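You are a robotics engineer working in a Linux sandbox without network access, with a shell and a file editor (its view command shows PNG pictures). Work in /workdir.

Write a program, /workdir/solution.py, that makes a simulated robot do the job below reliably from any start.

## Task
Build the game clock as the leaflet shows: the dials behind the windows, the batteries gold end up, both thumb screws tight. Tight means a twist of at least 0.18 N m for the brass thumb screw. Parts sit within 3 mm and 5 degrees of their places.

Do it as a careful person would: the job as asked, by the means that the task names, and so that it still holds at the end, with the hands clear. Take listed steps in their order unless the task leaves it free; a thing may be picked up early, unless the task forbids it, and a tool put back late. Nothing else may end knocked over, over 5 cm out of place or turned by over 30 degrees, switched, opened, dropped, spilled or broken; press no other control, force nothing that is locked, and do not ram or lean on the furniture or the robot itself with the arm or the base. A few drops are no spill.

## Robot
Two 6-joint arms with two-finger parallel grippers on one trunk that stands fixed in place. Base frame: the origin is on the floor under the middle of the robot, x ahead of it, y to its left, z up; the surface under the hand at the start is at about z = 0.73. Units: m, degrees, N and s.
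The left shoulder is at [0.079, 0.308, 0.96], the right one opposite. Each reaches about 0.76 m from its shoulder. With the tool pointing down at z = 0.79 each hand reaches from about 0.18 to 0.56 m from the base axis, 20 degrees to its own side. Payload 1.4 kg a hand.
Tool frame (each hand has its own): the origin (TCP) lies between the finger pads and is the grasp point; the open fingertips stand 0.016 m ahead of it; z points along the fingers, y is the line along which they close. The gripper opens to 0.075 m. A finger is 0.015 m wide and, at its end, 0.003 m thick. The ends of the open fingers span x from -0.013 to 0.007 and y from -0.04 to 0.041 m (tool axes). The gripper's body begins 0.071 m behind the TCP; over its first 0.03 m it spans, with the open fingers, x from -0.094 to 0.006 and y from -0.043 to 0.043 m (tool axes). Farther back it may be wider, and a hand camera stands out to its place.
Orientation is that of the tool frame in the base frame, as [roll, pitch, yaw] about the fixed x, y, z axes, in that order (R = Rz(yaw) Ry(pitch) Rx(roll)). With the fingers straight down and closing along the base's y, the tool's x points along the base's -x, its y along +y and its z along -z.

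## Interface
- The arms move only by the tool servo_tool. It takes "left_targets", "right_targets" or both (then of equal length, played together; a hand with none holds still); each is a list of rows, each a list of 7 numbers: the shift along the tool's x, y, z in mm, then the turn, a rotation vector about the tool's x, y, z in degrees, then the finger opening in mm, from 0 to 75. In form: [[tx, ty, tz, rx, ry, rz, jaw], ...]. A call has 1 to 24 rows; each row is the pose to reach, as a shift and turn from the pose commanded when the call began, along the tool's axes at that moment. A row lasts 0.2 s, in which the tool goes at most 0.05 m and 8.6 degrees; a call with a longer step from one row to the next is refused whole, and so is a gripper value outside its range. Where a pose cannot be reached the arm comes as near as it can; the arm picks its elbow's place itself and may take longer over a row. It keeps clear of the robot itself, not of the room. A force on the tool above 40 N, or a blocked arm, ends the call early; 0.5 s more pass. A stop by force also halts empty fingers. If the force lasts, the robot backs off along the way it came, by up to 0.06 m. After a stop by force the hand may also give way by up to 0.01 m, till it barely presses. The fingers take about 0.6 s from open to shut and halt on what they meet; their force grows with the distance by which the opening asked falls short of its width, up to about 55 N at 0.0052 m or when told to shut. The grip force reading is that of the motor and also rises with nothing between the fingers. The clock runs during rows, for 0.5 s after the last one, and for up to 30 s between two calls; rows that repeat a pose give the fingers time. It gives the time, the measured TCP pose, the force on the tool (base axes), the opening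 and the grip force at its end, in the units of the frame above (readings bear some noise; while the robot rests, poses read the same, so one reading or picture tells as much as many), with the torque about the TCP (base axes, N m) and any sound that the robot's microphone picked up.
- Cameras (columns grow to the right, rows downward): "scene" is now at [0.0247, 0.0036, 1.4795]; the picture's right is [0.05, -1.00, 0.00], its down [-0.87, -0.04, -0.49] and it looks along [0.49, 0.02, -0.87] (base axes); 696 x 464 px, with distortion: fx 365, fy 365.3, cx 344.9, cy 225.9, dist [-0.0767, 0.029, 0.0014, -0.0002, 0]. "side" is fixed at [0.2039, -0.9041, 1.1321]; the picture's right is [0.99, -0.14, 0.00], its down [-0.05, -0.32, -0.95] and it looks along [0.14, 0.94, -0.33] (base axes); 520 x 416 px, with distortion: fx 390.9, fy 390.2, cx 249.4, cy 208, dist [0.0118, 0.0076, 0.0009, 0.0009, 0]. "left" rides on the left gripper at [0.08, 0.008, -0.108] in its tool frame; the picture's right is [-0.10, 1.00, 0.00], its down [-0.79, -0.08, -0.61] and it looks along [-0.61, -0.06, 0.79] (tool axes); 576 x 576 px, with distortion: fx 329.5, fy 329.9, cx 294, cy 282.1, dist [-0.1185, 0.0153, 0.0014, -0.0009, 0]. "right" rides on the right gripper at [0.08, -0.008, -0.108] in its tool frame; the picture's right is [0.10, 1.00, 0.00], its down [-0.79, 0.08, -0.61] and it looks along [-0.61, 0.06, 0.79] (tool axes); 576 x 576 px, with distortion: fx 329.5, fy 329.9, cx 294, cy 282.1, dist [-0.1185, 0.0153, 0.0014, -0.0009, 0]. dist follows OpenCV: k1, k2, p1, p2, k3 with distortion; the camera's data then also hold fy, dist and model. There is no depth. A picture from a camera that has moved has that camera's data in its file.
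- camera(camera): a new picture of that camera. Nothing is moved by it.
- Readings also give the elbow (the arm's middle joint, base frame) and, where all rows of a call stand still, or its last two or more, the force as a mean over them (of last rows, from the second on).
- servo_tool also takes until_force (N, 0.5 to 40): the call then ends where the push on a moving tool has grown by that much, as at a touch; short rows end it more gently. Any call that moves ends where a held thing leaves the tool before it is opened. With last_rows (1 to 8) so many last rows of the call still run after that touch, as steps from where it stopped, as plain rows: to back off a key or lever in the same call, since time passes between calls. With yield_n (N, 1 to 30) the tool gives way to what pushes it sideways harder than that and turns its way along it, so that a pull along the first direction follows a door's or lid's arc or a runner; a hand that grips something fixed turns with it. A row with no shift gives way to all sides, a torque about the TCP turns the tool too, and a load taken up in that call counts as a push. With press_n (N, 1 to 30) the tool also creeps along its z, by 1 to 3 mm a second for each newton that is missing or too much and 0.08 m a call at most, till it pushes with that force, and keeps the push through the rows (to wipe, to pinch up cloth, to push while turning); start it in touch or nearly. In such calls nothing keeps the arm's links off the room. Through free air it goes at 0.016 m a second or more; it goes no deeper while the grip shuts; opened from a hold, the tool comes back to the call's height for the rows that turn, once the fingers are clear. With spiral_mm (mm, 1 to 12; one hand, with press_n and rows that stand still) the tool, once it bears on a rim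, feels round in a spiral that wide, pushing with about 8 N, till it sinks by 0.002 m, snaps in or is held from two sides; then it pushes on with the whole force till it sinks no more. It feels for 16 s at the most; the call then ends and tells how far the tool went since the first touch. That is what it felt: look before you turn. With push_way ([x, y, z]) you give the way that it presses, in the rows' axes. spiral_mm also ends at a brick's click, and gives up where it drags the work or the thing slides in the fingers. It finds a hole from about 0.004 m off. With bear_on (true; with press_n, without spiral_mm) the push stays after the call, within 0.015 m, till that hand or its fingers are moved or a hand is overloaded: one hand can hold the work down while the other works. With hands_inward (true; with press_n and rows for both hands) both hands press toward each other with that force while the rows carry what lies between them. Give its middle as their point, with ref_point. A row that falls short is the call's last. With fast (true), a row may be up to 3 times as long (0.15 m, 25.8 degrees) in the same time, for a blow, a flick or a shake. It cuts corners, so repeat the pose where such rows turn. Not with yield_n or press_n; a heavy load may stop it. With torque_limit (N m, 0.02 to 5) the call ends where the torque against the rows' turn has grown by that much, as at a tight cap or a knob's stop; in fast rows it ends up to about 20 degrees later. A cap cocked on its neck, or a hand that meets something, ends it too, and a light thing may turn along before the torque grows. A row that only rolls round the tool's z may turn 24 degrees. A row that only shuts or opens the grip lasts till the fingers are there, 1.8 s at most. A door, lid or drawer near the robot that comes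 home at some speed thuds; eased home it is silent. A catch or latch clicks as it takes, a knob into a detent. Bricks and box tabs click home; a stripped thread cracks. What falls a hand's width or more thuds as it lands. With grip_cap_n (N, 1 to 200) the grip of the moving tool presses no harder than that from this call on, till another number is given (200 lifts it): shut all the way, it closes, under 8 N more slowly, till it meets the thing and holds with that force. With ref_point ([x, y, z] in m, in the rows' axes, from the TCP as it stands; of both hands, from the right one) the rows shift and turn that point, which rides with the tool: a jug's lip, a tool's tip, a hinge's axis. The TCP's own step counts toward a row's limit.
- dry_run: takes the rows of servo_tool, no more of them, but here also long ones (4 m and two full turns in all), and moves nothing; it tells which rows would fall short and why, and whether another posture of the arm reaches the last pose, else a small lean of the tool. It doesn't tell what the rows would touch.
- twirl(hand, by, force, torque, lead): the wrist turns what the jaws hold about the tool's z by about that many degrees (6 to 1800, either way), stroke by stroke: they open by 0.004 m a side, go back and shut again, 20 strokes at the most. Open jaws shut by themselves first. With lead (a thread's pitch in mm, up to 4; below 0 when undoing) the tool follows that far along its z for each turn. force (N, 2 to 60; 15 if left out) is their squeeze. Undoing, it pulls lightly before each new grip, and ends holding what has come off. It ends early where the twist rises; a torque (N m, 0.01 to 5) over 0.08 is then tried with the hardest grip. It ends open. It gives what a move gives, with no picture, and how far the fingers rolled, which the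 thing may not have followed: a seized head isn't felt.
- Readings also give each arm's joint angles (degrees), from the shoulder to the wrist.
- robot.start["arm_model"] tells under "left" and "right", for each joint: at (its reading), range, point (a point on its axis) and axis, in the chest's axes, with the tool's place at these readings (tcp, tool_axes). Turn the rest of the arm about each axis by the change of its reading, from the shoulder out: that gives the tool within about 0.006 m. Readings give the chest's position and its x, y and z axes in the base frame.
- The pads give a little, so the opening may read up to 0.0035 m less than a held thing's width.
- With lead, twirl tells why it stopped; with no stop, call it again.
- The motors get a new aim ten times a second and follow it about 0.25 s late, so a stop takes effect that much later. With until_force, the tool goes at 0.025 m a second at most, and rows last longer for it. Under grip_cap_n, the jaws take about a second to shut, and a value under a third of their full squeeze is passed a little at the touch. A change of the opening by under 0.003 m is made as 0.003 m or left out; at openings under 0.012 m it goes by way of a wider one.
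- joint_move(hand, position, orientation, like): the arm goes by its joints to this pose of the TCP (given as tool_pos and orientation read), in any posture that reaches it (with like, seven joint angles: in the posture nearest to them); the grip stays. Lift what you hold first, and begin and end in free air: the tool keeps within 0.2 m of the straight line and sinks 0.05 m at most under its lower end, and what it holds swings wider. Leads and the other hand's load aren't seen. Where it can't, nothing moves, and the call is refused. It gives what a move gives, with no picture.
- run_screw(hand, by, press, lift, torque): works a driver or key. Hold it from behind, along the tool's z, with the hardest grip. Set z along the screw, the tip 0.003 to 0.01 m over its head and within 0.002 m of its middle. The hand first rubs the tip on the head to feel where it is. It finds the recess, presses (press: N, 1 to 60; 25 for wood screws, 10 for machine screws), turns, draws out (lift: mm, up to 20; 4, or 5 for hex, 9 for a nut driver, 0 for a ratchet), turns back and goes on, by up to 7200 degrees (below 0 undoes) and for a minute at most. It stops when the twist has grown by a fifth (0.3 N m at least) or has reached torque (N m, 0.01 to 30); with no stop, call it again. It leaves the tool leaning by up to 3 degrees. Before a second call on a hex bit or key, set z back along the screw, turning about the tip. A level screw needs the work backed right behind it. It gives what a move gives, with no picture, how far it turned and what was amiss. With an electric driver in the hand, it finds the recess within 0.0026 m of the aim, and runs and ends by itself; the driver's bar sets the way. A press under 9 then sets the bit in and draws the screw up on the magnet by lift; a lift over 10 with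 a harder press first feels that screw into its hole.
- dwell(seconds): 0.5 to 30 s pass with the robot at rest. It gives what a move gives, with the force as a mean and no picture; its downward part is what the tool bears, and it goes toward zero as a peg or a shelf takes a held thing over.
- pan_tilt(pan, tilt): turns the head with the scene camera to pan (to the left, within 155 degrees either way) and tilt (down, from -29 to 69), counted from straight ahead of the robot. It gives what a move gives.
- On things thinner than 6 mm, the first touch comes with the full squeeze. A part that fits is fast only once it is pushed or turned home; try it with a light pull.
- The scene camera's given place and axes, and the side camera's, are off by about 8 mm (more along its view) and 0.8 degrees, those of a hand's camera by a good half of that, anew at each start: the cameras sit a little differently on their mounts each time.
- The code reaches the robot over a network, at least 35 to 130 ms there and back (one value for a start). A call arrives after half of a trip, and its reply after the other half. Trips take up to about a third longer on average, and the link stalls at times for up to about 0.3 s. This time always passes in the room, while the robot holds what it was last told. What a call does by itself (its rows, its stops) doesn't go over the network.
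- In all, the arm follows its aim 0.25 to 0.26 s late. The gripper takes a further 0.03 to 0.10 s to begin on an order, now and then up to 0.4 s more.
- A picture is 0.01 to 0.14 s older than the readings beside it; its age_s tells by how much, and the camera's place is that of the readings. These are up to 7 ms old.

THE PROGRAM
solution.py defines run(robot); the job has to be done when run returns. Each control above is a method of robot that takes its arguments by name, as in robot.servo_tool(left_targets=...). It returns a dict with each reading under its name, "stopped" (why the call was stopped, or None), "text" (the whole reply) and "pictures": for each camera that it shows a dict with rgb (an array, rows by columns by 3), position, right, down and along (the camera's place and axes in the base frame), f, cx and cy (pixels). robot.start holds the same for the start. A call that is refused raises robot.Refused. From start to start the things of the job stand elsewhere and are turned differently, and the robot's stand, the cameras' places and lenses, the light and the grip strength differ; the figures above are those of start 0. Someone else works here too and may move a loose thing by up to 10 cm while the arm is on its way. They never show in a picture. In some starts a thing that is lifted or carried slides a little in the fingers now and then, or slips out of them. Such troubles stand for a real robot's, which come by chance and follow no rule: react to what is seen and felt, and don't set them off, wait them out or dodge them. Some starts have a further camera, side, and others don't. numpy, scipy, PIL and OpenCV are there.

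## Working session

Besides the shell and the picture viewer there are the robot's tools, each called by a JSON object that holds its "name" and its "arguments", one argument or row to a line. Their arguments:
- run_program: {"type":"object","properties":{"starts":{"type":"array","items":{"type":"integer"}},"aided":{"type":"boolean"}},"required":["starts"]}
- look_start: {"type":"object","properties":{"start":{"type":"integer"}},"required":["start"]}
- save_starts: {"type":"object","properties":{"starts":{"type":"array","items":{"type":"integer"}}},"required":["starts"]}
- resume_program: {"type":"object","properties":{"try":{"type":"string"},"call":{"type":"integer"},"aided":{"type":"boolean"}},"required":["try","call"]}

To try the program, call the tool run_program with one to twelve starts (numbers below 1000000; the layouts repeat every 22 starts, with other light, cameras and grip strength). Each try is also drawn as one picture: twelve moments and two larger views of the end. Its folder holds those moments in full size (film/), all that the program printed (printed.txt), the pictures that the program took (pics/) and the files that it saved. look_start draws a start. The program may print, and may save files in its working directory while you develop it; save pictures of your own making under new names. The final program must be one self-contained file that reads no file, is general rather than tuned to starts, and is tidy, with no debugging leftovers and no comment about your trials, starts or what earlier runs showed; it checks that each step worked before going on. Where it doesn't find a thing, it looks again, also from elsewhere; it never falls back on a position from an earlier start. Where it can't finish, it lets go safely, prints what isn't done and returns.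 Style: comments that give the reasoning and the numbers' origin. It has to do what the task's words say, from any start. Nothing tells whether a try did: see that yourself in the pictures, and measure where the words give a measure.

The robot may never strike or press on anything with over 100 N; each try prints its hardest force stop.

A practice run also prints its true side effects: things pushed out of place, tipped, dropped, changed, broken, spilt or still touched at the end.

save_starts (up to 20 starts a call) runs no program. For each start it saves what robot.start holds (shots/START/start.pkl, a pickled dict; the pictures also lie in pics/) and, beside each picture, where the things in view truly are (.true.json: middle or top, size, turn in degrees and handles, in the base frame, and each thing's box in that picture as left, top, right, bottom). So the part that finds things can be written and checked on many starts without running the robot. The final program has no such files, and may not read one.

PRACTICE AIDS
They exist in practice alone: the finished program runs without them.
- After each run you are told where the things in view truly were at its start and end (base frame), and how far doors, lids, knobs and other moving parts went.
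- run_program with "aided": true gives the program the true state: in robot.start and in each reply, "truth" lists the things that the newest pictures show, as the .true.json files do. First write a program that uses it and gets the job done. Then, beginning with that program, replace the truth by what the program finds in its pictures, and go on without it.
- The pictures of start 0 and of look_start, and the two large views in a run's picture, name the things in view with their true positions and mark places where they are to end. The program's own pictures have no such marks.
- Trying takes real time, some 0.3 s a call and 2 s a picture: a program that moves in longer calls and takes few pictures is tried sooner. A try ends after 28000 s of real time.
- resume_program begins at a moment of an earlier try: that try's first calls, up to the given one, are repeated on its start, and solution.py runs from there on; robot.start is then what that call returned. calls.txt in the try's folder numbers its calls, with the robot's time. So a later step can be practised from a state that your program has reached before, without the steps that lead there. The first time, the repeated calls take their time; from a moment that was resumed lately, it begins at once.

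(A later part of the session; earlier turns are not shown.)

```bash
cd /workdir; cat src/80_handling.py
```

```text
# ------------------------------------------------------------------------------- handling

# Weights in N, from how far the arm sags under them.
WEIGHTS = {"case": 7.0, "top": 1.0, "movement": 0.6, "pane": 0.5}
SWUNG = 12 * DEG  # a part that leans so much over its seat has swung round in the fingers


class Carry:
    """Carries out one Move: takes the thing up, and sets it down or into its seat."""

    def __init__(self, world, move, thing):
        self.world, self.move, self.thing, self.hand, self.arm = world, move, thing, move.hand, move.hand.arm

    def pads(self):
        return self.arm.tool() @ pose(p=PAD * Z)

    def shown(self, thing):
        return thing in self.world.things and thing.seen == self.world.pictures

    def grip(self, rise=0.0, lead=3.0):
        """The tool's pose at the thing, or above it; ahead of a rolling one by a move's time."""
        return shifted(like(self.thing.kind, self.thing.ahead(lead), self.move.start) @ self.move.approach, rise * Z)

    def approach(self):
        """Comes down on the thing in stages. Each picture shows whether it is still there, and
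        the nearer ones where it is to a fraction of a millimetre."""
        hand, thing = self.hand, self.thing
        hand.grip(self.move.opening)
        planned, sightings = self.grip(), []
        for stage in range(3):
            if stage == 0:
                high = hand.raised(self.arm.angles(self.grip(RISE)), 0.07)
                if hand.clearance(high[None])[0] < 0.01:
                    continue
                hand.travel(high)
            elif stage == 1:
                hand.travel(self.arm.angles(self.grip(RISE)))
            else:
                hand.glide(self.grip(0.012))
            belief, blocked = thing.belief, stage == 2 and self.arm.tool()[2, 3] > self.grip(0.018)[2, 3]
            if room(self.arm.q) < 8 * DEG:
                # An arm that is almost stretched may stand 6 mm from where it is read.
                thing.play = self.world.doubt(thing, spread(4, 0.5))
            hand.look()
            if blocked:
                raise Trouble(f"something is in the way above the {thing.kind}", thing)
            # The pane hardly shows edge on, but its holder does.
            sightings.append(stage > 0 and (self.shown(thing) or self.shown(thing.parent)))
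            change = gap(planned, self.grip())
            say("  look", stage, self.shown(thing), thing.hidden, change, *[thing.speed] * bool(thing.speed.any()))  # DEV
            if thing not in self.world.things or thing.belief < belief:
                raise Trouble(f"the {thing.kind} is not where it was", thing)
            if norm(change[:3]) > 8 * MM + 2 * FETCH * norm(thing.speed) or norm(change[3:]) > 8 * DEG:
                raise Trouble(f"the {thing.kind} lies otherwise than it seemed")
        if not any(sightings) and thing not in self.world.excused:
            raise Trouble(f"the {thing.kind} can't be made out from above it", thing)

    def pick(self):
        world, hand, thing, move = self.world, self.hand, self.thing, self.move
        self.approach()
        # The joints stick, so the hand lands a millimetre or two off; by much more if it meets
        # something. Across the fingers there is the most room for that.
        bias = np.zeros(6)
        for tolerance in (1.8 * MM, 2.2 * MM, 2.6 * MM, 3.2 * MM):
            hand.glide(self.grip() @ nudge(bias), 3 * MM, free=False)
            miss = gap(self.grip(lead=0.6), self.arm.tool())
            say("  miss", miss)  # DEV
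            if norm(miss[:3] * (1, 0.6, 1)) < tolerance + 0.5 * norm(thing.speed):
                break
            hand.glide(self.grip(0.012))
            bias[:3] -= 0.6 * np.clip(miss[:3], -3 * MM, 3 * MM)
        else:
            raise Trouble(f"the hand does not get down to the {thing.kind}", thing)
        hand.grip(0)
        say("  width %.1f of %.1f, %.0f N" % (self.arm.width / MM, move.width / MM, hand.reply[self.arm.name + "_grip_force"]))  # DEV
        # The pads give by up to 3.5 mm.
        if not max(move.width - 4 * MM, move.width / 3) < self.arm.width < move.width + 2.5 * MM:
            hand.grip(move.opening)
            world.unsettle(thing, spread((3, 3, 0.1), (0.1, 0.1, 5)))
            raise Trouble(f"the fingers did not close on the {thing.kind} as they should", thing)
        # The pads centre the thing and turn it flat to them; along them it stays as it was.
        pads, ideal = self.pads(), self.arm.tool() @ inv(move.tool)
        stood = like(thing.kind, thing.pose(), move.start)
        off = gap(pads, stood @ move.approach @ inv(move.tool) @ inv(ideal) @ pads) * (1, 0, 1, 0, 1, 0)
        held = pads @ nudge(off) @ inv(pads) @ ideal
        if thing.kind == "pane":
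            world.sought.discard("pane")
            world.reset(thing.parent, held @ inv(stood) @ thing.parent.pose(), spread((3, 3, 0.2), (0.2, 0.2, 3)))
        world.reset(thing, held, spread((1, 0.3, 1), (0.7, 1.5, 0.7)), self.arm, pads)
        thing.play = world.doubt(thing, spread((3, 0.1, 3), (0.3, 7, 0.3)), pads)
        hand.span, hand.balks, thing.belief = self.arm.width, 0, 4
        self.weigh(sum(WEIGHTS.get(t.kind, 0.2) for t in [thing] + world.children(thing)))
        hand.glide(shifted(self.arm.tool(), RISE * Z), 4 * MM)
        self.check_hold()

    def weigh(self, load):
        """The links bend unseen under a load, by about 0.4 degrees under the case."""
        self.world.moved(self.arm, abs(load - self.hand.load) * 8 * DEG)
        self.hand.load = load

    def check_hold(self):
        """Looks at the thing in the fingers, where it may have slid. Tells whether it showed."""
        if self.hand.lost_hold():
            raise Trouble(f"the {self.thing.kind} slipped out of the fingers")
        self.world.unsettle(self.thing, spread((0.4, 0.03, 0.4), (0.05, 0.5, 0.05)), self.pads())
        before = self.thing.local  # DEV
        self.hand.look()
        say("  hold", self.shown(self.thing), self.thing.hidden, "case", self.shown(self.world.case), gap(before, self.thing.local))  # DEV
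        return self.shown(self.thing)

    def aim(self, T):
        """The tool's pose that brings the thing to pose T."""
        return T @ inv(like(self.thing.kind, self.thing.local, inv(self.move.tool)))

    def let_go(self, parent, rise):
        hand = self.hand
        self.weigh(0)
        self.world.attach(self.thing, parent)
        hand.grip(self.move.width + NARROW)
        # A finger that lies under the thing has to be drawn out lengthwise.
        tool = self.arm.tool()
        away = shifted(tool, rise * (Z if workable(tool) else -tool[:3, 2]))
        try:
            hand.glide(away, 4 * MM, free=False)
        except Stopped:
            # The robot also stops where a finger that still brushed the thing comes off it.
            hand.glide(away, 4 * MM, free=False)

    def put(self):
        """Sets the thing down on the table, and opens only when the table bears it."""
        world, hand, thing, goal = self.world, self.hand, self.thing, self.move.goal
        hand.travel(self.arm.angles(self.aim(shifted(goal, RISE * Z))))
        self.check_hold()
        others = world.obstacles()
        if nearest(apply(goal, thing.shape.body)[None], np.zeros(len(thing.shape.body)), others, 0.01)[0] < 2 * MM:
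            raise Trouble(f"the place for the {thing.kind} is no longer free")
        hand.glide(self.aim(shifted(goal, 0.01 * Z)))
        hand.glide(self.aim(shifted(goal, -3 * MM * Z)), 2 * MM, free=False)
        if hand.load > 1:
            self.weigh(0)
            hand.glide(self.aim(shifted(goal, -3 * MM * Z)), free=False)
        say("  down", gap(self.aim(goal), self.arm.tool()))  # DEV
        if thing.pose()[2, 3] > goal[2, 3] + 7 * MM:
            raise Trouble(f"something is under the {thing.kind}")
        self.let_go(None, RISE)
        world.reset(thing, goal, spread((3, 3, 0.2), (0.3, 0.3, 4)))
        thing.failures.clear()
        if not workable(self.arm.tool()) or thing.belief < 3 and thing is not world.case:
            world.forget(thing)
        hand.look()
        say("  put", self.shown(thing), gap(goal, thing.pose()))  # DEV

    def insert(self, seat):
        """Puts the thing into its seat, and lets go once it is in."""
        world, hand, thing, case = self.world, self.hand, self.thing, self.world.case
        local, drop = seat.poses[self.move.end], seat.drop[self.move.end, self.move.grip]

        def aim(height, aside=np.zeros(3)):
            return self.aim(case.pose() @ shifted(local @ pose(about(Z, aside[2])), (*aside[:2], height)))

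        found, planned = case.seen >= world.pictures - 1, aim(0)
        for stage in range(2):
            if stage:
                hand.glide(aim(seat.mouth + 5 * MM))
            else:
                hand.travel(self.arm.angles(aim(seat.over + 8 * MM * (seat.kind != "pane"))))
            belief = case.belief
            self.check_hold()
            found = self.shown(case) or not stage and self.peek(aim(seat.over + 0.015)) or found
            # A poor fit in plain view is a warning; if it comes back, it is the light's doing.
            misfits = not self.shown(case) and not case.hidden
            if case.belief < belief or stage and (misfits or not found) and case not in world.excused:
                raise Trouble("the case is not where it was", case)
            change = gap(planned, aim(0))
            if norm(change[:3]) > 15 * MM or norm(change[3:]) > 8 * DEG:
                raise Trouble(f"the case has moved, or the {thing.kind} in the fingers")
            if not stage and norm(seat.misfit(case, thing)[:2]) > 3 * MM:
                hand.travel(self.arm.angles(aim(seat.over)))
        if thing.belief < 3:
            hand.balks += 1
            raise Trouble(f"the {thing.kind} does not look right in the fingers")
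        felt = self.thread(seat, local) if seat.kind == "pane" else np.zeros(3)
        if not (self.peck(seat, aim, drop, felt) and self.check_depth(seat)):
            height = seat.misfit(case, thing)[2]
            hand.glide(shifted(self.arm.tool(), max(seat.over - height, 0.01) * Z), free=False)
            raise Trouble(f"the {thing.kind} does not go in", case)
        self.let_go(case, seat.over - drop)
        seat.fill(world, thing)

    def thread(self, seat, local):
        """Brings the pane into the case's mouth, which is only 2 mm longer, and up to the front wall.

        The corner nearer to the fingers dips in first, well clear of the walls, and slides along to
        the end wall; then the other follows. Returns how far off the walls were felt to be.
        """
        case, felt = self.world.case, np.zeros(3)
        side = np.sign((inv(case.pose()) @ self.pads())[0, 3])
        corner = shifted(seat.local, side * self.thing.shape.high[0] * X)

        def aim(along, back, depth, tilt):
            tilted = corner @ pose(about(Y, side * tilt * DEG)) @ inv(corner) @ local
            return self.aim(case.pose() @ shifted(tilted, np.array([side * along, back, -depth]) * MM + seat.mouth * Z))

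        # The post between the movements ends 12 mm down. Each wall is aimed past by about 3 mm.
        stages = np.array([aim(-4, 3.5, -5, 3), aim(-4, 3.5, 5, 3), aim(4, 3.5, 5, 3), aim(4, 3.5, 6, 0),
                           aim(2, -3.5, 6, 0)])
        if room(self.arm.angles(stages)).min() > 0:
            for stage in stages:
                self.hand.glide(stage, 2.5 * MM, free=False)
                say("  thread", seat.misfit(case, self.thing))  # DEV
            felt[:2] = np.clip(seat.misfit(case, self.thing)[:2] - (side * MM / 2, 0), -3 * MM, 3 * MM)
        return felt

    def check_depth(self, seat):
        """The hand also gets down if the thing slides or swings in it, or goes down beside the case."""
        self.check_hold()
        off = seat.misfit(self.world.case, self.thing)
        say("  depth", off)  # DEV
        return norm(off[:2]) < 5.5 * MM and off[2] < seat.inside + 2 * MM and norm(off[3:]) < SWUNG

    def peek(self, hover):
        """Looks past a thing that hides the case, from one side or the other. Tells if it showed."""
        case = self.world.case
        asides = self.arm.angles(shifted(hover, np.outer((0.07, -0.07, 0.11, -0.11), case.pose()[:3, 1])))
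        clear = self.hand.clearance(asides, carried=self.hand.burden()) > 5 * MM
        for q in asides[clear & (room(asides) > 6 * DEG)][:3]:
            if self.hand.route(self.arm.q, q, self.hand.burden()):
                self.hand.travel(q)
                self.check_hold()
                if self.shown(case):
                    return True
        return False

    def peck(self, seat, aim, drop, felt):
        """Works the thing down to the height at which it may be let go. Tells if it got there.

        Each stroke aims 8 mm past where the thing was held up, which presses with about 3 N.
        If it does not get on, it is lifted and tried again: where it landed tells how to aim
        better, and after a few tries the aim wanders outward, in case the pictures misled.
        """
        hand, level, stalls, way, reach = self.hand, seat.mouth, 0, [], 8 * MM
        # The pane is kept leaning on the front wall. Many strokes would swing it in the fingers.
        bias, strokes = (felt - 1.5 * MM * Y, 18) if seat.kind == "pane" else (felt.copy(), 40)
        for count in range(strokes):
            wander = max(stalls - 3, 0) ** 0.5 * np.array(
                [0.5 * MM * np.cos(2.4 * stalls), 0.5 * MM * np.sin(2.4 * stalls), 0.15 * DEG * np.sin(stalls)])
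            start = aim(level + 4 * MM, wander + bias) if stalls else self.arm.tool()
            way.append(hand.straight(start, aim(max(level - reach, drop - 3 * MM), wander + bias), 2.5 * MM))
            hand.follow(np.vstack(way), free=False)
            now = seat.misfit(self.world.case, self.thing)
            say("  peck", count, "mouth %.1f drop %.1f" % (seat.mouth / MM, drop / MM), now)  # DEV
            if hand.lost_hold():
                break
            if now[2] < drop + 1.5 * MM or stalls >= 2 and now[2] < seat.inside:
                return True
            if now[2] < level - 3.5 * MM:
                # It has gone in, so this is where the opening is.
                way, reach, level, stalls = [], 16 * MM, now[2], 0
                bias[:2] += wander[:2]
                continue
            bias[:2] -= 0.4 * np.clip((now[:3] - wander - felt)[:2], -3 * MM, 3 * MM)
            if norm(bias - felt) > 9 * MM:
                # It is caught from the side, and more of this would drag the case along.
                break
            self.world.unsettle(self.world.case, spread((0.3, 0.3, 0), (0, 0, 0.15)))
            if stalls % 4 == 1 or stalls and now[2] < level - 1.5 * MM:
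                self.check_hold()
                now = seat.misfit(self.world.case, self.thing)
                if norm(now[3:]) > SWUNG:
                    break
            way, reach, level, stalls = [], 8 * MM, now[2], stalls + 1
            way.append(hand.straight(self.arm.tool(), shifted(self.arm.tool(), 5 * MM * Z)))
        return False


class Twirl:
    """Runs a thumb screw down with the fingers, stroke by stroke, and tightens it."""
    PITCH, TRAVEL = 1.0 * MM, 6.3 * MM  # from where it stands on its thread, to the top's face
    NEEDED, SCATTER = 0.18, 0.04  # N m: the task's twist, and how far a reading may be off

    def __init__(self, world, seat, hand, tool, poses):
        self.world, self.seat, self.screw, self.hand, self.arm = world, seat, seat.thing, hand, hand.arm
        # 2 mm deeper than a pinch, so that the pads cover the whole rim.
        self.tool, self.first, self.span = shifted(tool, -2 * MM * Z), poses[0, :3, :3], (len(poses) - 1) * 15 * DEG
        self.opening = 23.6 * MM + STROKE_GAP
        self.hold = np.eye(4)  # where the fingers took hold, against where they should have
        self.idle = [0.07]  # torques read while the screw ran freely: mostly the wrist's own friction

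    def aim(self, angle, rise=0.0):
        """The tool's pose so far into a stroke. The screw turns clockwise, seen from above."""
        foot = (*self.seat.local[:2, 3], self.screw.local[2, 3] + rise)
        return self.world.case.pose() @ pose(about(Z, -np.asarray(angle)) @ self.first, foot) @ self.tool

    def roll(self, start, end, **options):
        """Rolls about the screw: shut, as the fingers took hold, and 1 mm down; open, as is best."""
        angles = np.linspace(start, end, int(abs(end - start) / (7.2 * DEG)) + 2)[1:]
        tools = self.aim(angles) if self.hand.jaw else self.aim(angles, -MM) @ self.hold
        self.hand.follow(self.arm.angles(tools), free=len(angles) > 3, **options)
        return self.hand.reply[self.arm.name + "_ft_torque"][2]

    def look(self):
        """The wrist has to circle the screw, which may drag the case along by some millimetres."""
        world, case = self.world, self.world.case
        before, belief = case.pose(), case.belief
        world.unsettle(case, spread((1.5, 1.5, 0), (0, 0, 0.8)))
        world.unsettle(self.screw, spread((0, 0, 0.3), 0))
        self.hand.look()
        say("  screw", self.screw.seen == world.pictures, case.seen == world.pictures, self.seat.misfit(case, self.screw), gap(before, case.pose())[[0, 1, 5]].round(4) * 1000, gap(self.aim(0), self.arm.tool()))  # DEV
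        if case.belief < belief or norm(gap(before, case.pose())[:3]) > 0.015:
            raise Trouble("the case is not where it was", case)

    def take_hold(self):
        if norm(gap(self.aim(0), self.arm.tool())[:3]) > 3 * MM:
            self.hand.glide(self.aim(0), 3 * MM, free=False)
        self.hand.grip(0)
        if self.arm.width < 19 * MM:
            raise Trouble("the fingers missed a screw's head", self.screw)
        self.hold, self.screw.belief = inv(self.aim(0)) @ self.arm.tool(), 4

    def firm_up(self):
        """Turns on in steps of 3 degrees. Returns the twist that was surely reached, and the turn.

        From about 0.2 N m on the case would turn with the screw, so the hand bears down with 6 N.
        """
        twists, sure, self.hand.load = [0] * 4, 0, -6
        try:
            for angle in np.arange(3 * DEG, min(self.span, 30 * DEG), 3 * DEG):
                twists.append(self.roll(angle - 3 * DEG, angle) - np.median(self.idle))
                sure = max(sure, min(twists[-2:]) - self.SCATTER, np.mean(twists[-5:]) - self.SCATTER / 2)
                if sure > self.NEEDED + 0.03:
                    break
        finally:
            self.hand.load = 0
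        say("  twists " + " ".join("%.2f" % t for t in twists[4:]), "idle %.2f" % np.median(self.idle), gap(self.aim(angle), self.arm.tool()))  # DEV
        self.roll(angle, angle)
        self.world.unsettle(self.world.case, spread(0, (0, 0, angle / DEG / 5)), self.screw.pose())
        return sure, angle

    def run(self):
        """Tells whether the screw met any resistance."""
        hand, seat, screw = self.hand, self.seat, self.screw
        hand.grip(self.opening)
        hand.travel(self.arm.angles(self.aim(0, 0.025)))
        self.look()
        hand.glide(self.aim(0, 0.012))
        self.look()
        lowest, turned, firm = seat.local[2, 3] - self.TRAVEL, 0, 0
        # Half as many turns again as it takes.
        while turned < 1.5 * 2 * np.pi * self.TRAVEL / self.PITCH and firm < 4:
            self.take_hold()
            if firm:
                twist, angle = self.firm_up()
                seat.twist = max(seat.twist, twist)
                firm = 4 if twist > self.NEEDED else firm + 1 if twist > 0.07 else 0
            else:
                try:
                    torque, angle = self.roll(0, self.span, torque_limit=0.2), self.span
                    firm = int(torque > np.median(self.idle) + 0.12)
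                    self.idle += [torque] * (not firm)
                except Stopped:
                    firm, angle = 1, norm(gap(self.aim(0), self.arm.tool())[3:])
            screw.local[2, 3] = max(screw.local[2, 3] - self.PITCH * angle / (2 * np.pi), lowest)
            hand.grip(self.opening)
            turned += angle
            if firm < 4:
                self.roll(angle, 0)
                self.look()
        say("  turned %.0f" % (turned / DEG))  # DEV
        hand.glide(shifted(self.arm.tool(), 0.025 * Z), 4 * MM, free=False)
        self.look()
        if 0.07 < seat.twist < self.NEEDED:
            raise Trouble("a screw does not get tight", screw)
        return seat.twist > 0.07
```

```bash
cd /workdir/dev; python vw.py 048_start203 102 105 106 107:130,60,320 109:130,60,320 113:130,60,320 | cut -c1-200
```

```text
204 looks
look 102
     closed case old sc 0.77 sup 0.77 ag 0.88 sp 0.02 sh 0.48 st 0.0/0.0 [ 0.24  0.03 -0.18  0.21 -0.05 -0.13]
     closed case old sc 0.77 sup 0.77 ag 0.88 sp 0.02 sh 0.48 st 0.0/0.0 [ 0.24  0.03 -0.17  0.22 -0.04 -0.13]
     closed case old sc 0.81 sup 0.81 ag 0.88 sp 0.02 sh 0.48 st 0.0/0.0 [ 0.23  0.33 -0.12  0.39 -0.05 -0.05]
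     white plunger new0 0 sc -0.43 sup 0.42 ag 0.83 sp 0.45 sh 1.00 st 0.0/0.0 [-5.6  -3.97  0.08 -0.03 -0.03 -0.14]
look 105
     closed case old sc 0.63 sup 0.63 ag 0.99 sp 0.00 sh 0.37 st 0.0/0.0 [ 0.69 -0.32 -0.01 -0.03 -0.14 -0.02]
     closed case old sc 0.63 sup 0.63 ag 0.99 sp 0.00 sh 0.37 st 0.0/0.0 [ 0.69 -0.31 -0.01 -0.03 -0.13 -0.03]
     closed case old sc 0.63 sup 0.63 ag 0.99 sp 0.00 sh 0.38 st 0.0/0.0 [ 0.17 -0.6  -0.25  0.09  0.08 -0.39]
look 106
     closed case old sc 0.59 sup 0.59 ag 0.93 sp 0.00 sh 0.70 st 0.0/0.0 [-0.54 -1.37  0.14 -0.14 -0.07 -0.09]
     pane holder old sc 0.94 sup 0.94 ag 0.73 sp 0.01 sh 0.33 st 0.0/0.0 [-0.63 -0.1  -0.27  0.06 -0.01 -0.16]
     black plunger old sc 0.90 sup 0.90 ag 0.67 sp 0.00 sh 0.49 st 0.0/0.0 [-1.65  0.01 -1.22  0.    2.65 -0.  ]
     closed case old sc 0.58 sup 0.58 ag 0.92 sp 0.00 sh 0.70 st 0.0/0.0 [-0.55 -1.37  0.14 -0.14 -0.07 -0.09]
     closed case old sc 0.60 sup 0.60 ag 0.92 sp 0.00 sh 0.70 st 0.0/0.0 [-0.66 -0.9   0.21  0.13 -0.03 -0.15]
     pane holder old sc 0.94 sup 0.94 ag 0.73 sp 0.01 sh 0.33 st 0.0/0.0 [-0.63 -0.1  -0.27  0.06 -0.01 -0.16]
     black plunger old sc 0.73 sup 0.73 ag 0.66 sp 0.00 sh 0.50 st 0.0/0.0 [-1.76 -0.01 -1.23 -0.    2.99 -0.  ]
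     black plunger old sc 1.00 sup 1.00 ag 0.64 sp 0.00 sh 0.51 st 0.0/0.0 [-3.42 -0.04 -0.98  0.05  6.58  0.  ]
     closed case new0 0 sc 0.56 sup 0.56 ag 0.93 sp 0.00 sh 0.30 st 0.0/0.0 [-0.95  3.84  0.6   0.04  0.01  6.87]
     closed case new0 0 sc 0.54 sup 0.54 ag 0.93 sp 0.00 sh 0.30 st 0.0/0.0 [ 4.91 -3.39  0.43  0.18  0.04  7.69]
look 107
     closed case old sc 0.90 sup 0.90 ag 0.82 sp 0.00 sh 0.95 st 0.0/0.0 [-1.44  1.46  1.06  0.21 -0.07 -0.07]
     pane holder old sc 0.93 sup 0.93 ag 0.92 sp 0.00 sh 0.61 st 0.0/0.0 [-0.22  0.44 -0.53  0.09 -0.03 -0.07]
     holder old sc 1.00 sup 1.00 ag 0.95 sp 0.01 sh 1.00 st 0.0/0.0 [ 0.49 -0.47  0.87 -0.01  0.05 -0.  ]
     black plunger old sc 1.00 sup 1.00 ag 0.76 sp 0.00 sh 0.84 st 0.0/0.0 [-1.29  0.17  0.73 -0.06  0.36 -0.  ]
     screw old sc 0.99 sup 0.86 ag 1.00 sp 0.04 sh 1.00 st 0.8/0.0 [ 0.1   0.12  0.03 -0.04  0.04  0.03]
     pane holder old sc 0.93 sup 0.93 ag 0.93 sp 0.00 sh 0.61 st 0.0/0.0 [-0.2   0.25 -0.6   0.08 -0.03 -0.08]
     black plunger new1 0 sc 0.00 sup 0.15 ag 0.73 sp 0.10 sh 0.87 st 0.1/0.0 [1.2  0.   1.86 0.01 3.46 0.  ]
     black plunger new2 0 sc -0.09 sup 0.20 ag 0.77 sp 0.16 sh 0.65 st 0.0/0.0 [-0.58 -0.77  2.67  0.    7.15  2.05]
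     black plunger new0 0 sc -0.09 sup 0.13 ag 0.39 sp 0.05 sh 0.75 st 0.0/0.0 [ 2.18  1.2   0.   -0.    0.   -0.01]
     black plunger new2 0 sc -0.36 sup 0.18 ag 0.74 sp 0.29 sh 0.53 st 0.0/0.0 [  2.13  -2.34   8.24   0.02 -10.02  -2.87]
     black plunger new2 0 sc -0.08 sup 0.50 ag 0.94 sp 0.31 sh 0.89 st 0.0/0.0 [ 1.6   0.58 -2.32 -0.03 10.76  3.08]
     black plunger new1 0 sc -0.15 sup 0.30 ag 0.84 sp 0.25 sh 0.84 st 0.0/0.0 [ 0.98 -0.01 -2.08 -0.01 -1.05 -0.  ]
look 109
     closed case old sc 0.94 sup 0.94 ag 0.85 sp 0.00 sh 0.93 st 0.0/0.0 [ 0.37  0.3   0.04  0.07 -0.03  0.16]
     pane holder old sc 0.97 sup 0.97 ag 0.95 sp 0.00 sh 0.51 st 0.0/0.0 [ 0.24  0.66 -0.53  0.07  0.05  0.06]
     holder old sc 1.00 sup 1.00 ag 0.96 sp 0.00 sh 1.00 st 0.0/0.0 [ 0.67 -0.09 -0.18  0.02 -0.09  0.09]
     black plunger old sc 1.00 sup 1.00 ag 0.76 sp 0.00 sh 0.84 st 0.0/0.0 [ 0.    0.06  0.01  0.01 -0.07 -0.  ]
     screw old sc 0.94 sup 0.81 ag 1.03 sp 0.04 sh 1.00 st 0.8/0.0 [-0.43 -0.18 -0.11 -0.07  0.06 -0.02]
     pane holder old sc 0.97 sup 0.97 ag 0.95 sp 0.00 sh 0.51 st 0.0/0.0 [ 0.51  0.55 -0.7   0.07  0.01  0.05]
     black plunger new2 0 sc 0.04 sup 0.49 ag 0.90 sp 0.25 sh 0.85 st 0.1/0.0 [-0.52 -0.17  0.61 -0.03  5.02  1.44]
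     black plunger new1 0 sc -0.15 sup 0.41 ag 0.85 sp 0.30 sh 0.80 st 0.0/0.0 [ 0.99 -0.    0.45 -0.01 -0.83  0.  ]
look 113
     closed case old sc 0.93 sup 0.93 ag 0.84 sp 0.00 sh 0.92 st 0.0/0.0 [-2.82 -0.57  0.22  0.06  0.01 -0.23]
     pane holder old sc 0.95 sup 0.95 ag 0.97 sp 0.00 sh 0.52 st 0.0/0.0 [-1.36 -0.17 -0.27  0.04  0.04 -0.16]
     holder old sc 1.00 sup 1.00 ag 0.95 sp 0.00 sh 1.00 st 0.0/0.0 [ 1.49  0.23 -0.01  0.04 -0.09 -0.04]
     black plunger old sc 0.95 sup 0.95 ag 0.74 sp 0.00 sh 0.84 st 0.0/0.0 [-0.02  0.02  0.01  0.02  0.05  0.  ]
     screw old sc 0.95 sup 0.82 ag 0.95 sp 0.02 sh 1.00 st 0.8/0.0 [-0.29 -0.15 -0.17 -0.06  0.06 -0.01]
     pane holder old sc 0.95 sup 0.95 ag 0.97 sp 0.00 sh 0.52 st 0.0/0.0 [-0.7   0.12 -0.38  0.07 -0.02 -0.14]
     black plunger new2 0 sc 0.01 sup 0.35 ag 0.87 sp 0.25 sh 0.86 st 0.7/0.0 [-5.82 -0.26  0.92 -0.03  6.49  1.86]
     black plunger new1 0 sc -0.23 sup 0.24 ag 0.80 sp 0.26 sh 0.87 st 0.0/0.0 [ 2.79 -0.   -0.46 -0.    2.24 -0.  ]
```

```bash
cd /workdir; for s in 201 202 196 194; do echo "#### $s"; grep -n -B7 -A2 "Trouble" runs/048_start$s/log.txt | cut -c1-200 | grep -v "look [0-9] True"; done | head -190
```

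```text
#### 201
78-movement left cost 1.6 0 tilt 40/40 skew 0 t 393.0
80-  anchor [2.4, -0.7, 2.5, 0.2, 0.3, -0.1]
83-  miss [-0.4, -0.5, 0.9, 0.3, 0.1, 0.1]
84-  width 8.8 of 9.8, 59 N
85:Trouble: the left arm was stopped: stopped in row 11 (left hand): the held thing left the tool; the commanded pose is now the measured one.
86-The movement was dropped.
87-== the movement (part 3) | call 205 look 52 t 419 cpu 98
--
156-  depth [-0.3, 1.3, 20.1, 0.4, -0.2, 0.0]
157-  seated True True 3 [0.1, -0.2, 0.9, 0.1, 0.2, 0.0]
158-== the battery (part 6) | call 343 look 91 t 656 cpu 128
159-battery left cost 0.2 18 tilt 10/10 skew 0 t 655.6
161-  look 1 False True [0.0, -0.0, 0.0, -0.0, -0.0, 0.0]
162-  look 2 False True [0.0, -0.1, 0.0, -0.0, -0.0, 0.0]
163:Trouble: the battery can't be made out from above it.
164-== the battery (part 6) | call 357 look 95 t 678 cpu 131
165-battery left cost 0.3 18 tilt 0/0 skew 0 t 677.9
--
199-  depth [-0.3, -0.4, 1.0, -0.2, -0.4, -0.1]
200-  seated True False 3 [-0.1, -0.2, 0.8, -0.0, -0.1, 0.0]
201-== the black plunger (part 8) | call 419 look 114 t 772 cpu 142
202-black plunger left cost 0.0 20 tilt 0/0 skew 0 t 771.6
204-  look 1 False True [-0.0, -0.0, 0.0, -0.0, -0.0, -0.0]
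205-  look 2 False True [-0.0, -0.0, 0.0, -0.0, -0.0, 0.0]
206:Trouble: the black plunger can't be made out from above it.
207-== the black plunger (part 8) | call 432 look 118 t 792 cpu 144
208-black plunger left cost 0.1 20 tilt 0/0 skew 0 t 792.4
--
218-  peck 1 mouth 18.7 drop 0.0 [-0.0, 0.5, -3.5, -0.1, -0.1, 0.0]
219-  hold True False case True [-0.1, -0.0, -0.1, -0.0, 0.4, 0.0]
220-  depth [0.3, -0.1, -3.5, 0.1, 0.0, 0.0]
221-  seated True False 3 [-0.3, 0.2, -0.9, -0.2, -0.3, 0.0]
222-== the white plunger (part 9) | call 455 look 126 t 824 cpu 149
223-white plunger left cost 1.1 6 tilt 0/0 skew 0 t 824.1
225:Trouble: the left arm was stopped: out of reach.
226-== the white plunger (part 9) | call 462 look 127 t 840 cpu 153
227-white plunger left cost 1.4 20 tilt 40/40 skew 0 t 839.8
--
295-  peck 34 mouth 8.9 drop 0.0 [2.9, 0.7, 8.7, 0.9, -1.1, 0.0]
296-  peck 35 mouth 8.9 drop 0.0 [-2.1, 0.5, 8.7, 0.4, -1.1, 0.0]
297-  peck 36 mouth 8.9 drop 0.0 [-0.5, -4.2, 8.8, 0.3, -1.1, 0.0]
298-  peck 37 mouth 8.9 drop 0.0 [2.6, -0.2, 8.5, -0.3, -1.4, 0.0]
299-  hold False False case False [0.0, 0.0, -0.0, 0.0, -0.0, -0.0]
300-  peck 38 mouth 8.9 drop 0.0 [-1.3, 0.2, 9.3, 0.4, -1.8, 0.0]
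301-  peck 39 mouth 8.9 drop 0.0 [3.2, -1.1, 9.1, 0.0, -1.5, 0.0]
302:Trouble: the screw does not go in.
303-== the screw (part 10) | call 564 look 152 t 1016 cpu 170
304-screw left cost 2.1 19 tilt 13/50 skew 0 t 1006.9
--
350-  peck 34 mouth 8.9 drop 0.0 [1.5, -1.9, 8.5, -1.0, 0.1, 0.0]
351-  peck 35 mouth 8.9 drop 0.0 [-1.6, 2.6, 8.6, -1.0, -0.3, 0.0]
352-  peck 36 mouth 8.9 drop 0.0 [0.5, -2.1, 8.4, -0.7, -0.4, 0.0]
353-  peck 37 mouth 8.9 drop 0.0 [-2.8, 0.0, 8.6, -1.7, 0.6, 0.0]
354-  hold False False case True [0.0, 0.0, 0.0, 0.0, -0.0, -0.0]
355-  peck 38 mouth 8.9 drop 0.0 [-0.4, 1.8, 8.9, -0.7, -0.8, 0.0]
356-  peck 39 mouth 8.9 drop 0.0 [2.9, -0.1, 8.6, 0.1, -0.5, 0.0]
357:Trouble: the screw does not go in.
358-== putting down the screw | call 630 look 165 t 1145 cpu 179
359-screw left cost 4.5 None tilt 13/11 skew 0 t 1135.5
--
377-  hold True False case True [-1.3, -0.0, 0.1, 0.1, 1.6, 0.0]
378-  depth [-0.8, 3.2, 1.3, 1.8, 0.1, 0.0]
379-  seated True False 3 [-0.4, 0.2, -1.2, -1.0, -0.0, 0.0]
380-== the screw (part 11) | call 667 look 176 t 1206 cpu 185
381-screw left cost 2.1 22 tilt 7/60 skew 0 t 1205.6
382-  anchor [-1.2, 0.8, 1.8, 0.0, 0.0, 0.0]
384:Trouble: the screw lies otherwise than it seemed.
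385-== the screw (part 11) | call 672 look 177 t 1215 cpu 186
386-screw left cost 2.2 21 tilt 22/50 skew 0 t 1215.2
#### 202
212-  miss [0.1, 0.0, 0.5, -0.2, -0.5, -0.2]
213-  width 22.2 of 23.6, 55 N
214-  hold True False case False [0.3, -0.6, -0.3, -0.9, 3.1, 0.0]
215-  hold True False case True [1.1, -0.1, 0.6, -0.1, -0.3, 0.0]
216-  hold True False case False [0.2, -0.0, 0.0, -0.1, -0.3, -0.0]
217:Trouble: the case is not where it was.
218-  anchor [-1.3, 1.9, -1.4, -0.3, -0.2, 0.1]
219-== the screw (part 10) | call 400 look 109 t 701 cpu 113
--
256-  screw True True [0.0, 0.3, -5.3, 0.7, 0.2, 0.0] [-0.2  0.2 -0.6] [1.9, -1.1, 1.3, -0.0, 0.2, 0.3]
257-  screw True True [0.0, 0.3, -5.8, 0.8, 0.2, 0.0] [-0.   0.  -0.1] [1.4, -1.4, 1.1, -0.2, 0.0, 0.3]
258-  screw True True [-0.0, 0.4, -6.3, 0.9, 0.3, 0.0] [-0.1  0.1 -0.7] [1.3, -0.9, 0.7, -0.1, 0.1, 0.1]
259-  screw True True [-0.0, 0.4, -6.4, 1.0, 0.3, 0.0] [0.  0.  1.4] [0.1, -0.3, 1.3, -0.4, 0.3, 0.3]
260-  screw True True [-0.1, 0.4, -6.8, 1.0, 0.4, 0.0] [-0.   0.  -0.1] [2.3, -0.4, 1.4, 0.0, -0.0, 0.3]
261-  screw True True [-0.1, 0.5, -7.0, 1.1, 0.4, 0.0] [-0.   0.2 -0.7] [2.4, -0.6, 1.7, -0.2, 0.3, 0.3]
262-  twists 0.11 0.22 0.24 0.23 0.23 0.27 idle 0.06 [1.0, -0.1, 0.1, 0.1, 0.0, -2.6]
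263:Trouble: the left arm was stopped: out of reach.
264-== tightening screw 2 | call 539 look 138 t 1008 cpu 124
265-twirl right tilt 0 stroke 150 t 763.2
#### 196
60-  miss [0.9, -1.1, -1.1, 0.3, -0.1, 0.1]
61-  width 9.0 of 9.8, 57 N
62-  hold True False case False [-0.0, -1.3, -0.8, -1.0, -0.5, -0.1]
63-  hold True False case False [1.8, -0.9, 1.0, -0.8, -1.1, 0.5]
64-  hold True False case False [-1.1, 0.9, 1.8, 0.7, -0.3, -0.1]
65-  hold True False case True [-0.5, 0.3, -1.3, 0.2, 0.7, -0.1]
66-  hold False False case False [-0.0, 0.0, -0.0, 0.0, 0.0, -0.0]
67:Trouble: the case is not where it was.
68-== the movement (part 2) | call 143 look 37 t 293 cpu 77
69-movement left cost 1.8 0 tilt 17/10 skew 0 t 284.2
--
296-  twists 0.12 0.17 0.20 0.24 0.24 0.24 0.30 idle 0.07 [-1.6, -0.4, 1.5, -0.4, -0.2, -2.2]
297-  turned 2203
298-  screw False True [-0.3, -0.1, -6.3, -0.1, 0.0, 0.0] [-0.2 -0.4  0.2] [-4.0, -0.3, -23.0, 0.0, -0.8, 21.4]
299-== tightening screw 2 | call 635 look 162 t 1175 cpu 158
300-twirl left tilt 0 stroke 135 t 1175.0
301-  screw True True [-0.3, -0.1, 0.2, -0.3, -0.5, 0.0] [-0.3 -0.1 -4.1] [-2.2, 3.3, -24.0, -1.1, -0.6, 0.1]
302-  screw True True [-0.2, -0.1, -0.1, -0.7, -0.8, 0.0] [-0.  -0.2 -1.5] [-0.6, 5.2, -11.9, -1.3, -0.5, 0.2]
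303:Trouble: the fingers missed a screw's head.
304-== tightening screw 2 | call 647 look 165 t 1194 cpu 160
305-twirl left tilt 0 stroke 135 t 1194.2
#### 194
66-  peck 2 mouth 58.0 drop 0.0 [-0.6, -1.6, 20.9, -0.4, -0.1, -0.2]
67-  peck 3 mouth 58.0 drop 0.0 [0.5, -1.3, 4.4, -0.4, -0.1, 0.0]
68-  peck 4 mouth 58.0 drop 0.0 [0.0, -1.6, -1.1, -0.3, 0.0, -0.1]
69-  hold False True case True [0.0, 0.0, 0.0, -0.0, -0.0, 0.0]
70-  depth [0.6, -1.7, -0.8, -0.4, 0.0, -0.0]
71-  seated False True 2 [0.0, -0.0, 0.0, 0.0, 0.0, 0.0]
72-== the movement (part 3) | call 141 look 37 t 336 cpu 98
73:Trouble: there is no way to bring the movement to its place.
74-== choosing its place | call 145 look 38 t 346 cpu 101
75-site (array([0.46, 0.4 ]), 120, []) [44.1 43.2 48.9]
--
85-  down [3.0, -3.4, -1.0, 1.0, 0.6, -0.4]
86-  put True [0.4, 3.5, 0.0, -0.1, 0.0, -0.1]
87-== moving the case | call 171 look 44 t 409 cpu 118
88-case left cost 1.0 0 tilt 0/0 skew 0 t 408.6
89-  look 0 False False [0.6, 0.3, -0.2, 0.2, 0.0, 0.0]
90-  look 1 False False [0.6, 0.4, -0.2, 0.1, 0.0, 0.0]
91-  look 2 False False [0.6, 0.4, -0.2, 0.1, -0.0, -0.0]
92:Trouble: the case can't be made out from above it.
93-== choosing its place | call 184 look 48 t 428 cpu 122
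94-site (array([0.44, 0.4 ]), 135, ['black plunger']) [42.6 42.6 46.6]
--
131-== the movement (part 3) | call 255 look 65 t 566 cpu 145
132-movement left cost 0.4 0 tilt 0/0 skew 0 t 522.9
136-  miss [-0.9, -0.4, 1.5, -0.1, 0.0, 0.1]
137-  width 9.0 of 9.8, 51 N
138:Trouble: the left arm was stopped: stopped in row 6 (left hand): the held thing left the tool; the commanded pose is now the measured one.
139-The movement was dropped.
140-== the movement (part 3) | call 272 look 68 t 598 cpu 147
--
319-== the screw (part 11) | call 588 look 156 t 1123 cpu 203
320-screw left cost 0.8 21 tilt 26/40 skew 0 t 1089.2
324-  miss [0.2, -0.5, 1.0, -0.0, 0.2, -0.2]
325-  width 22.2 of 23.6, 51 N
326:Trouble: the left arm was stopped: stopped in row 8 (left hand): the held thing left the tool; the commanded pose is now the measured one.
327-The screw was dropped.
328-== the screw (part 11) | call 606 look 159 t 1155 cpu 204
```

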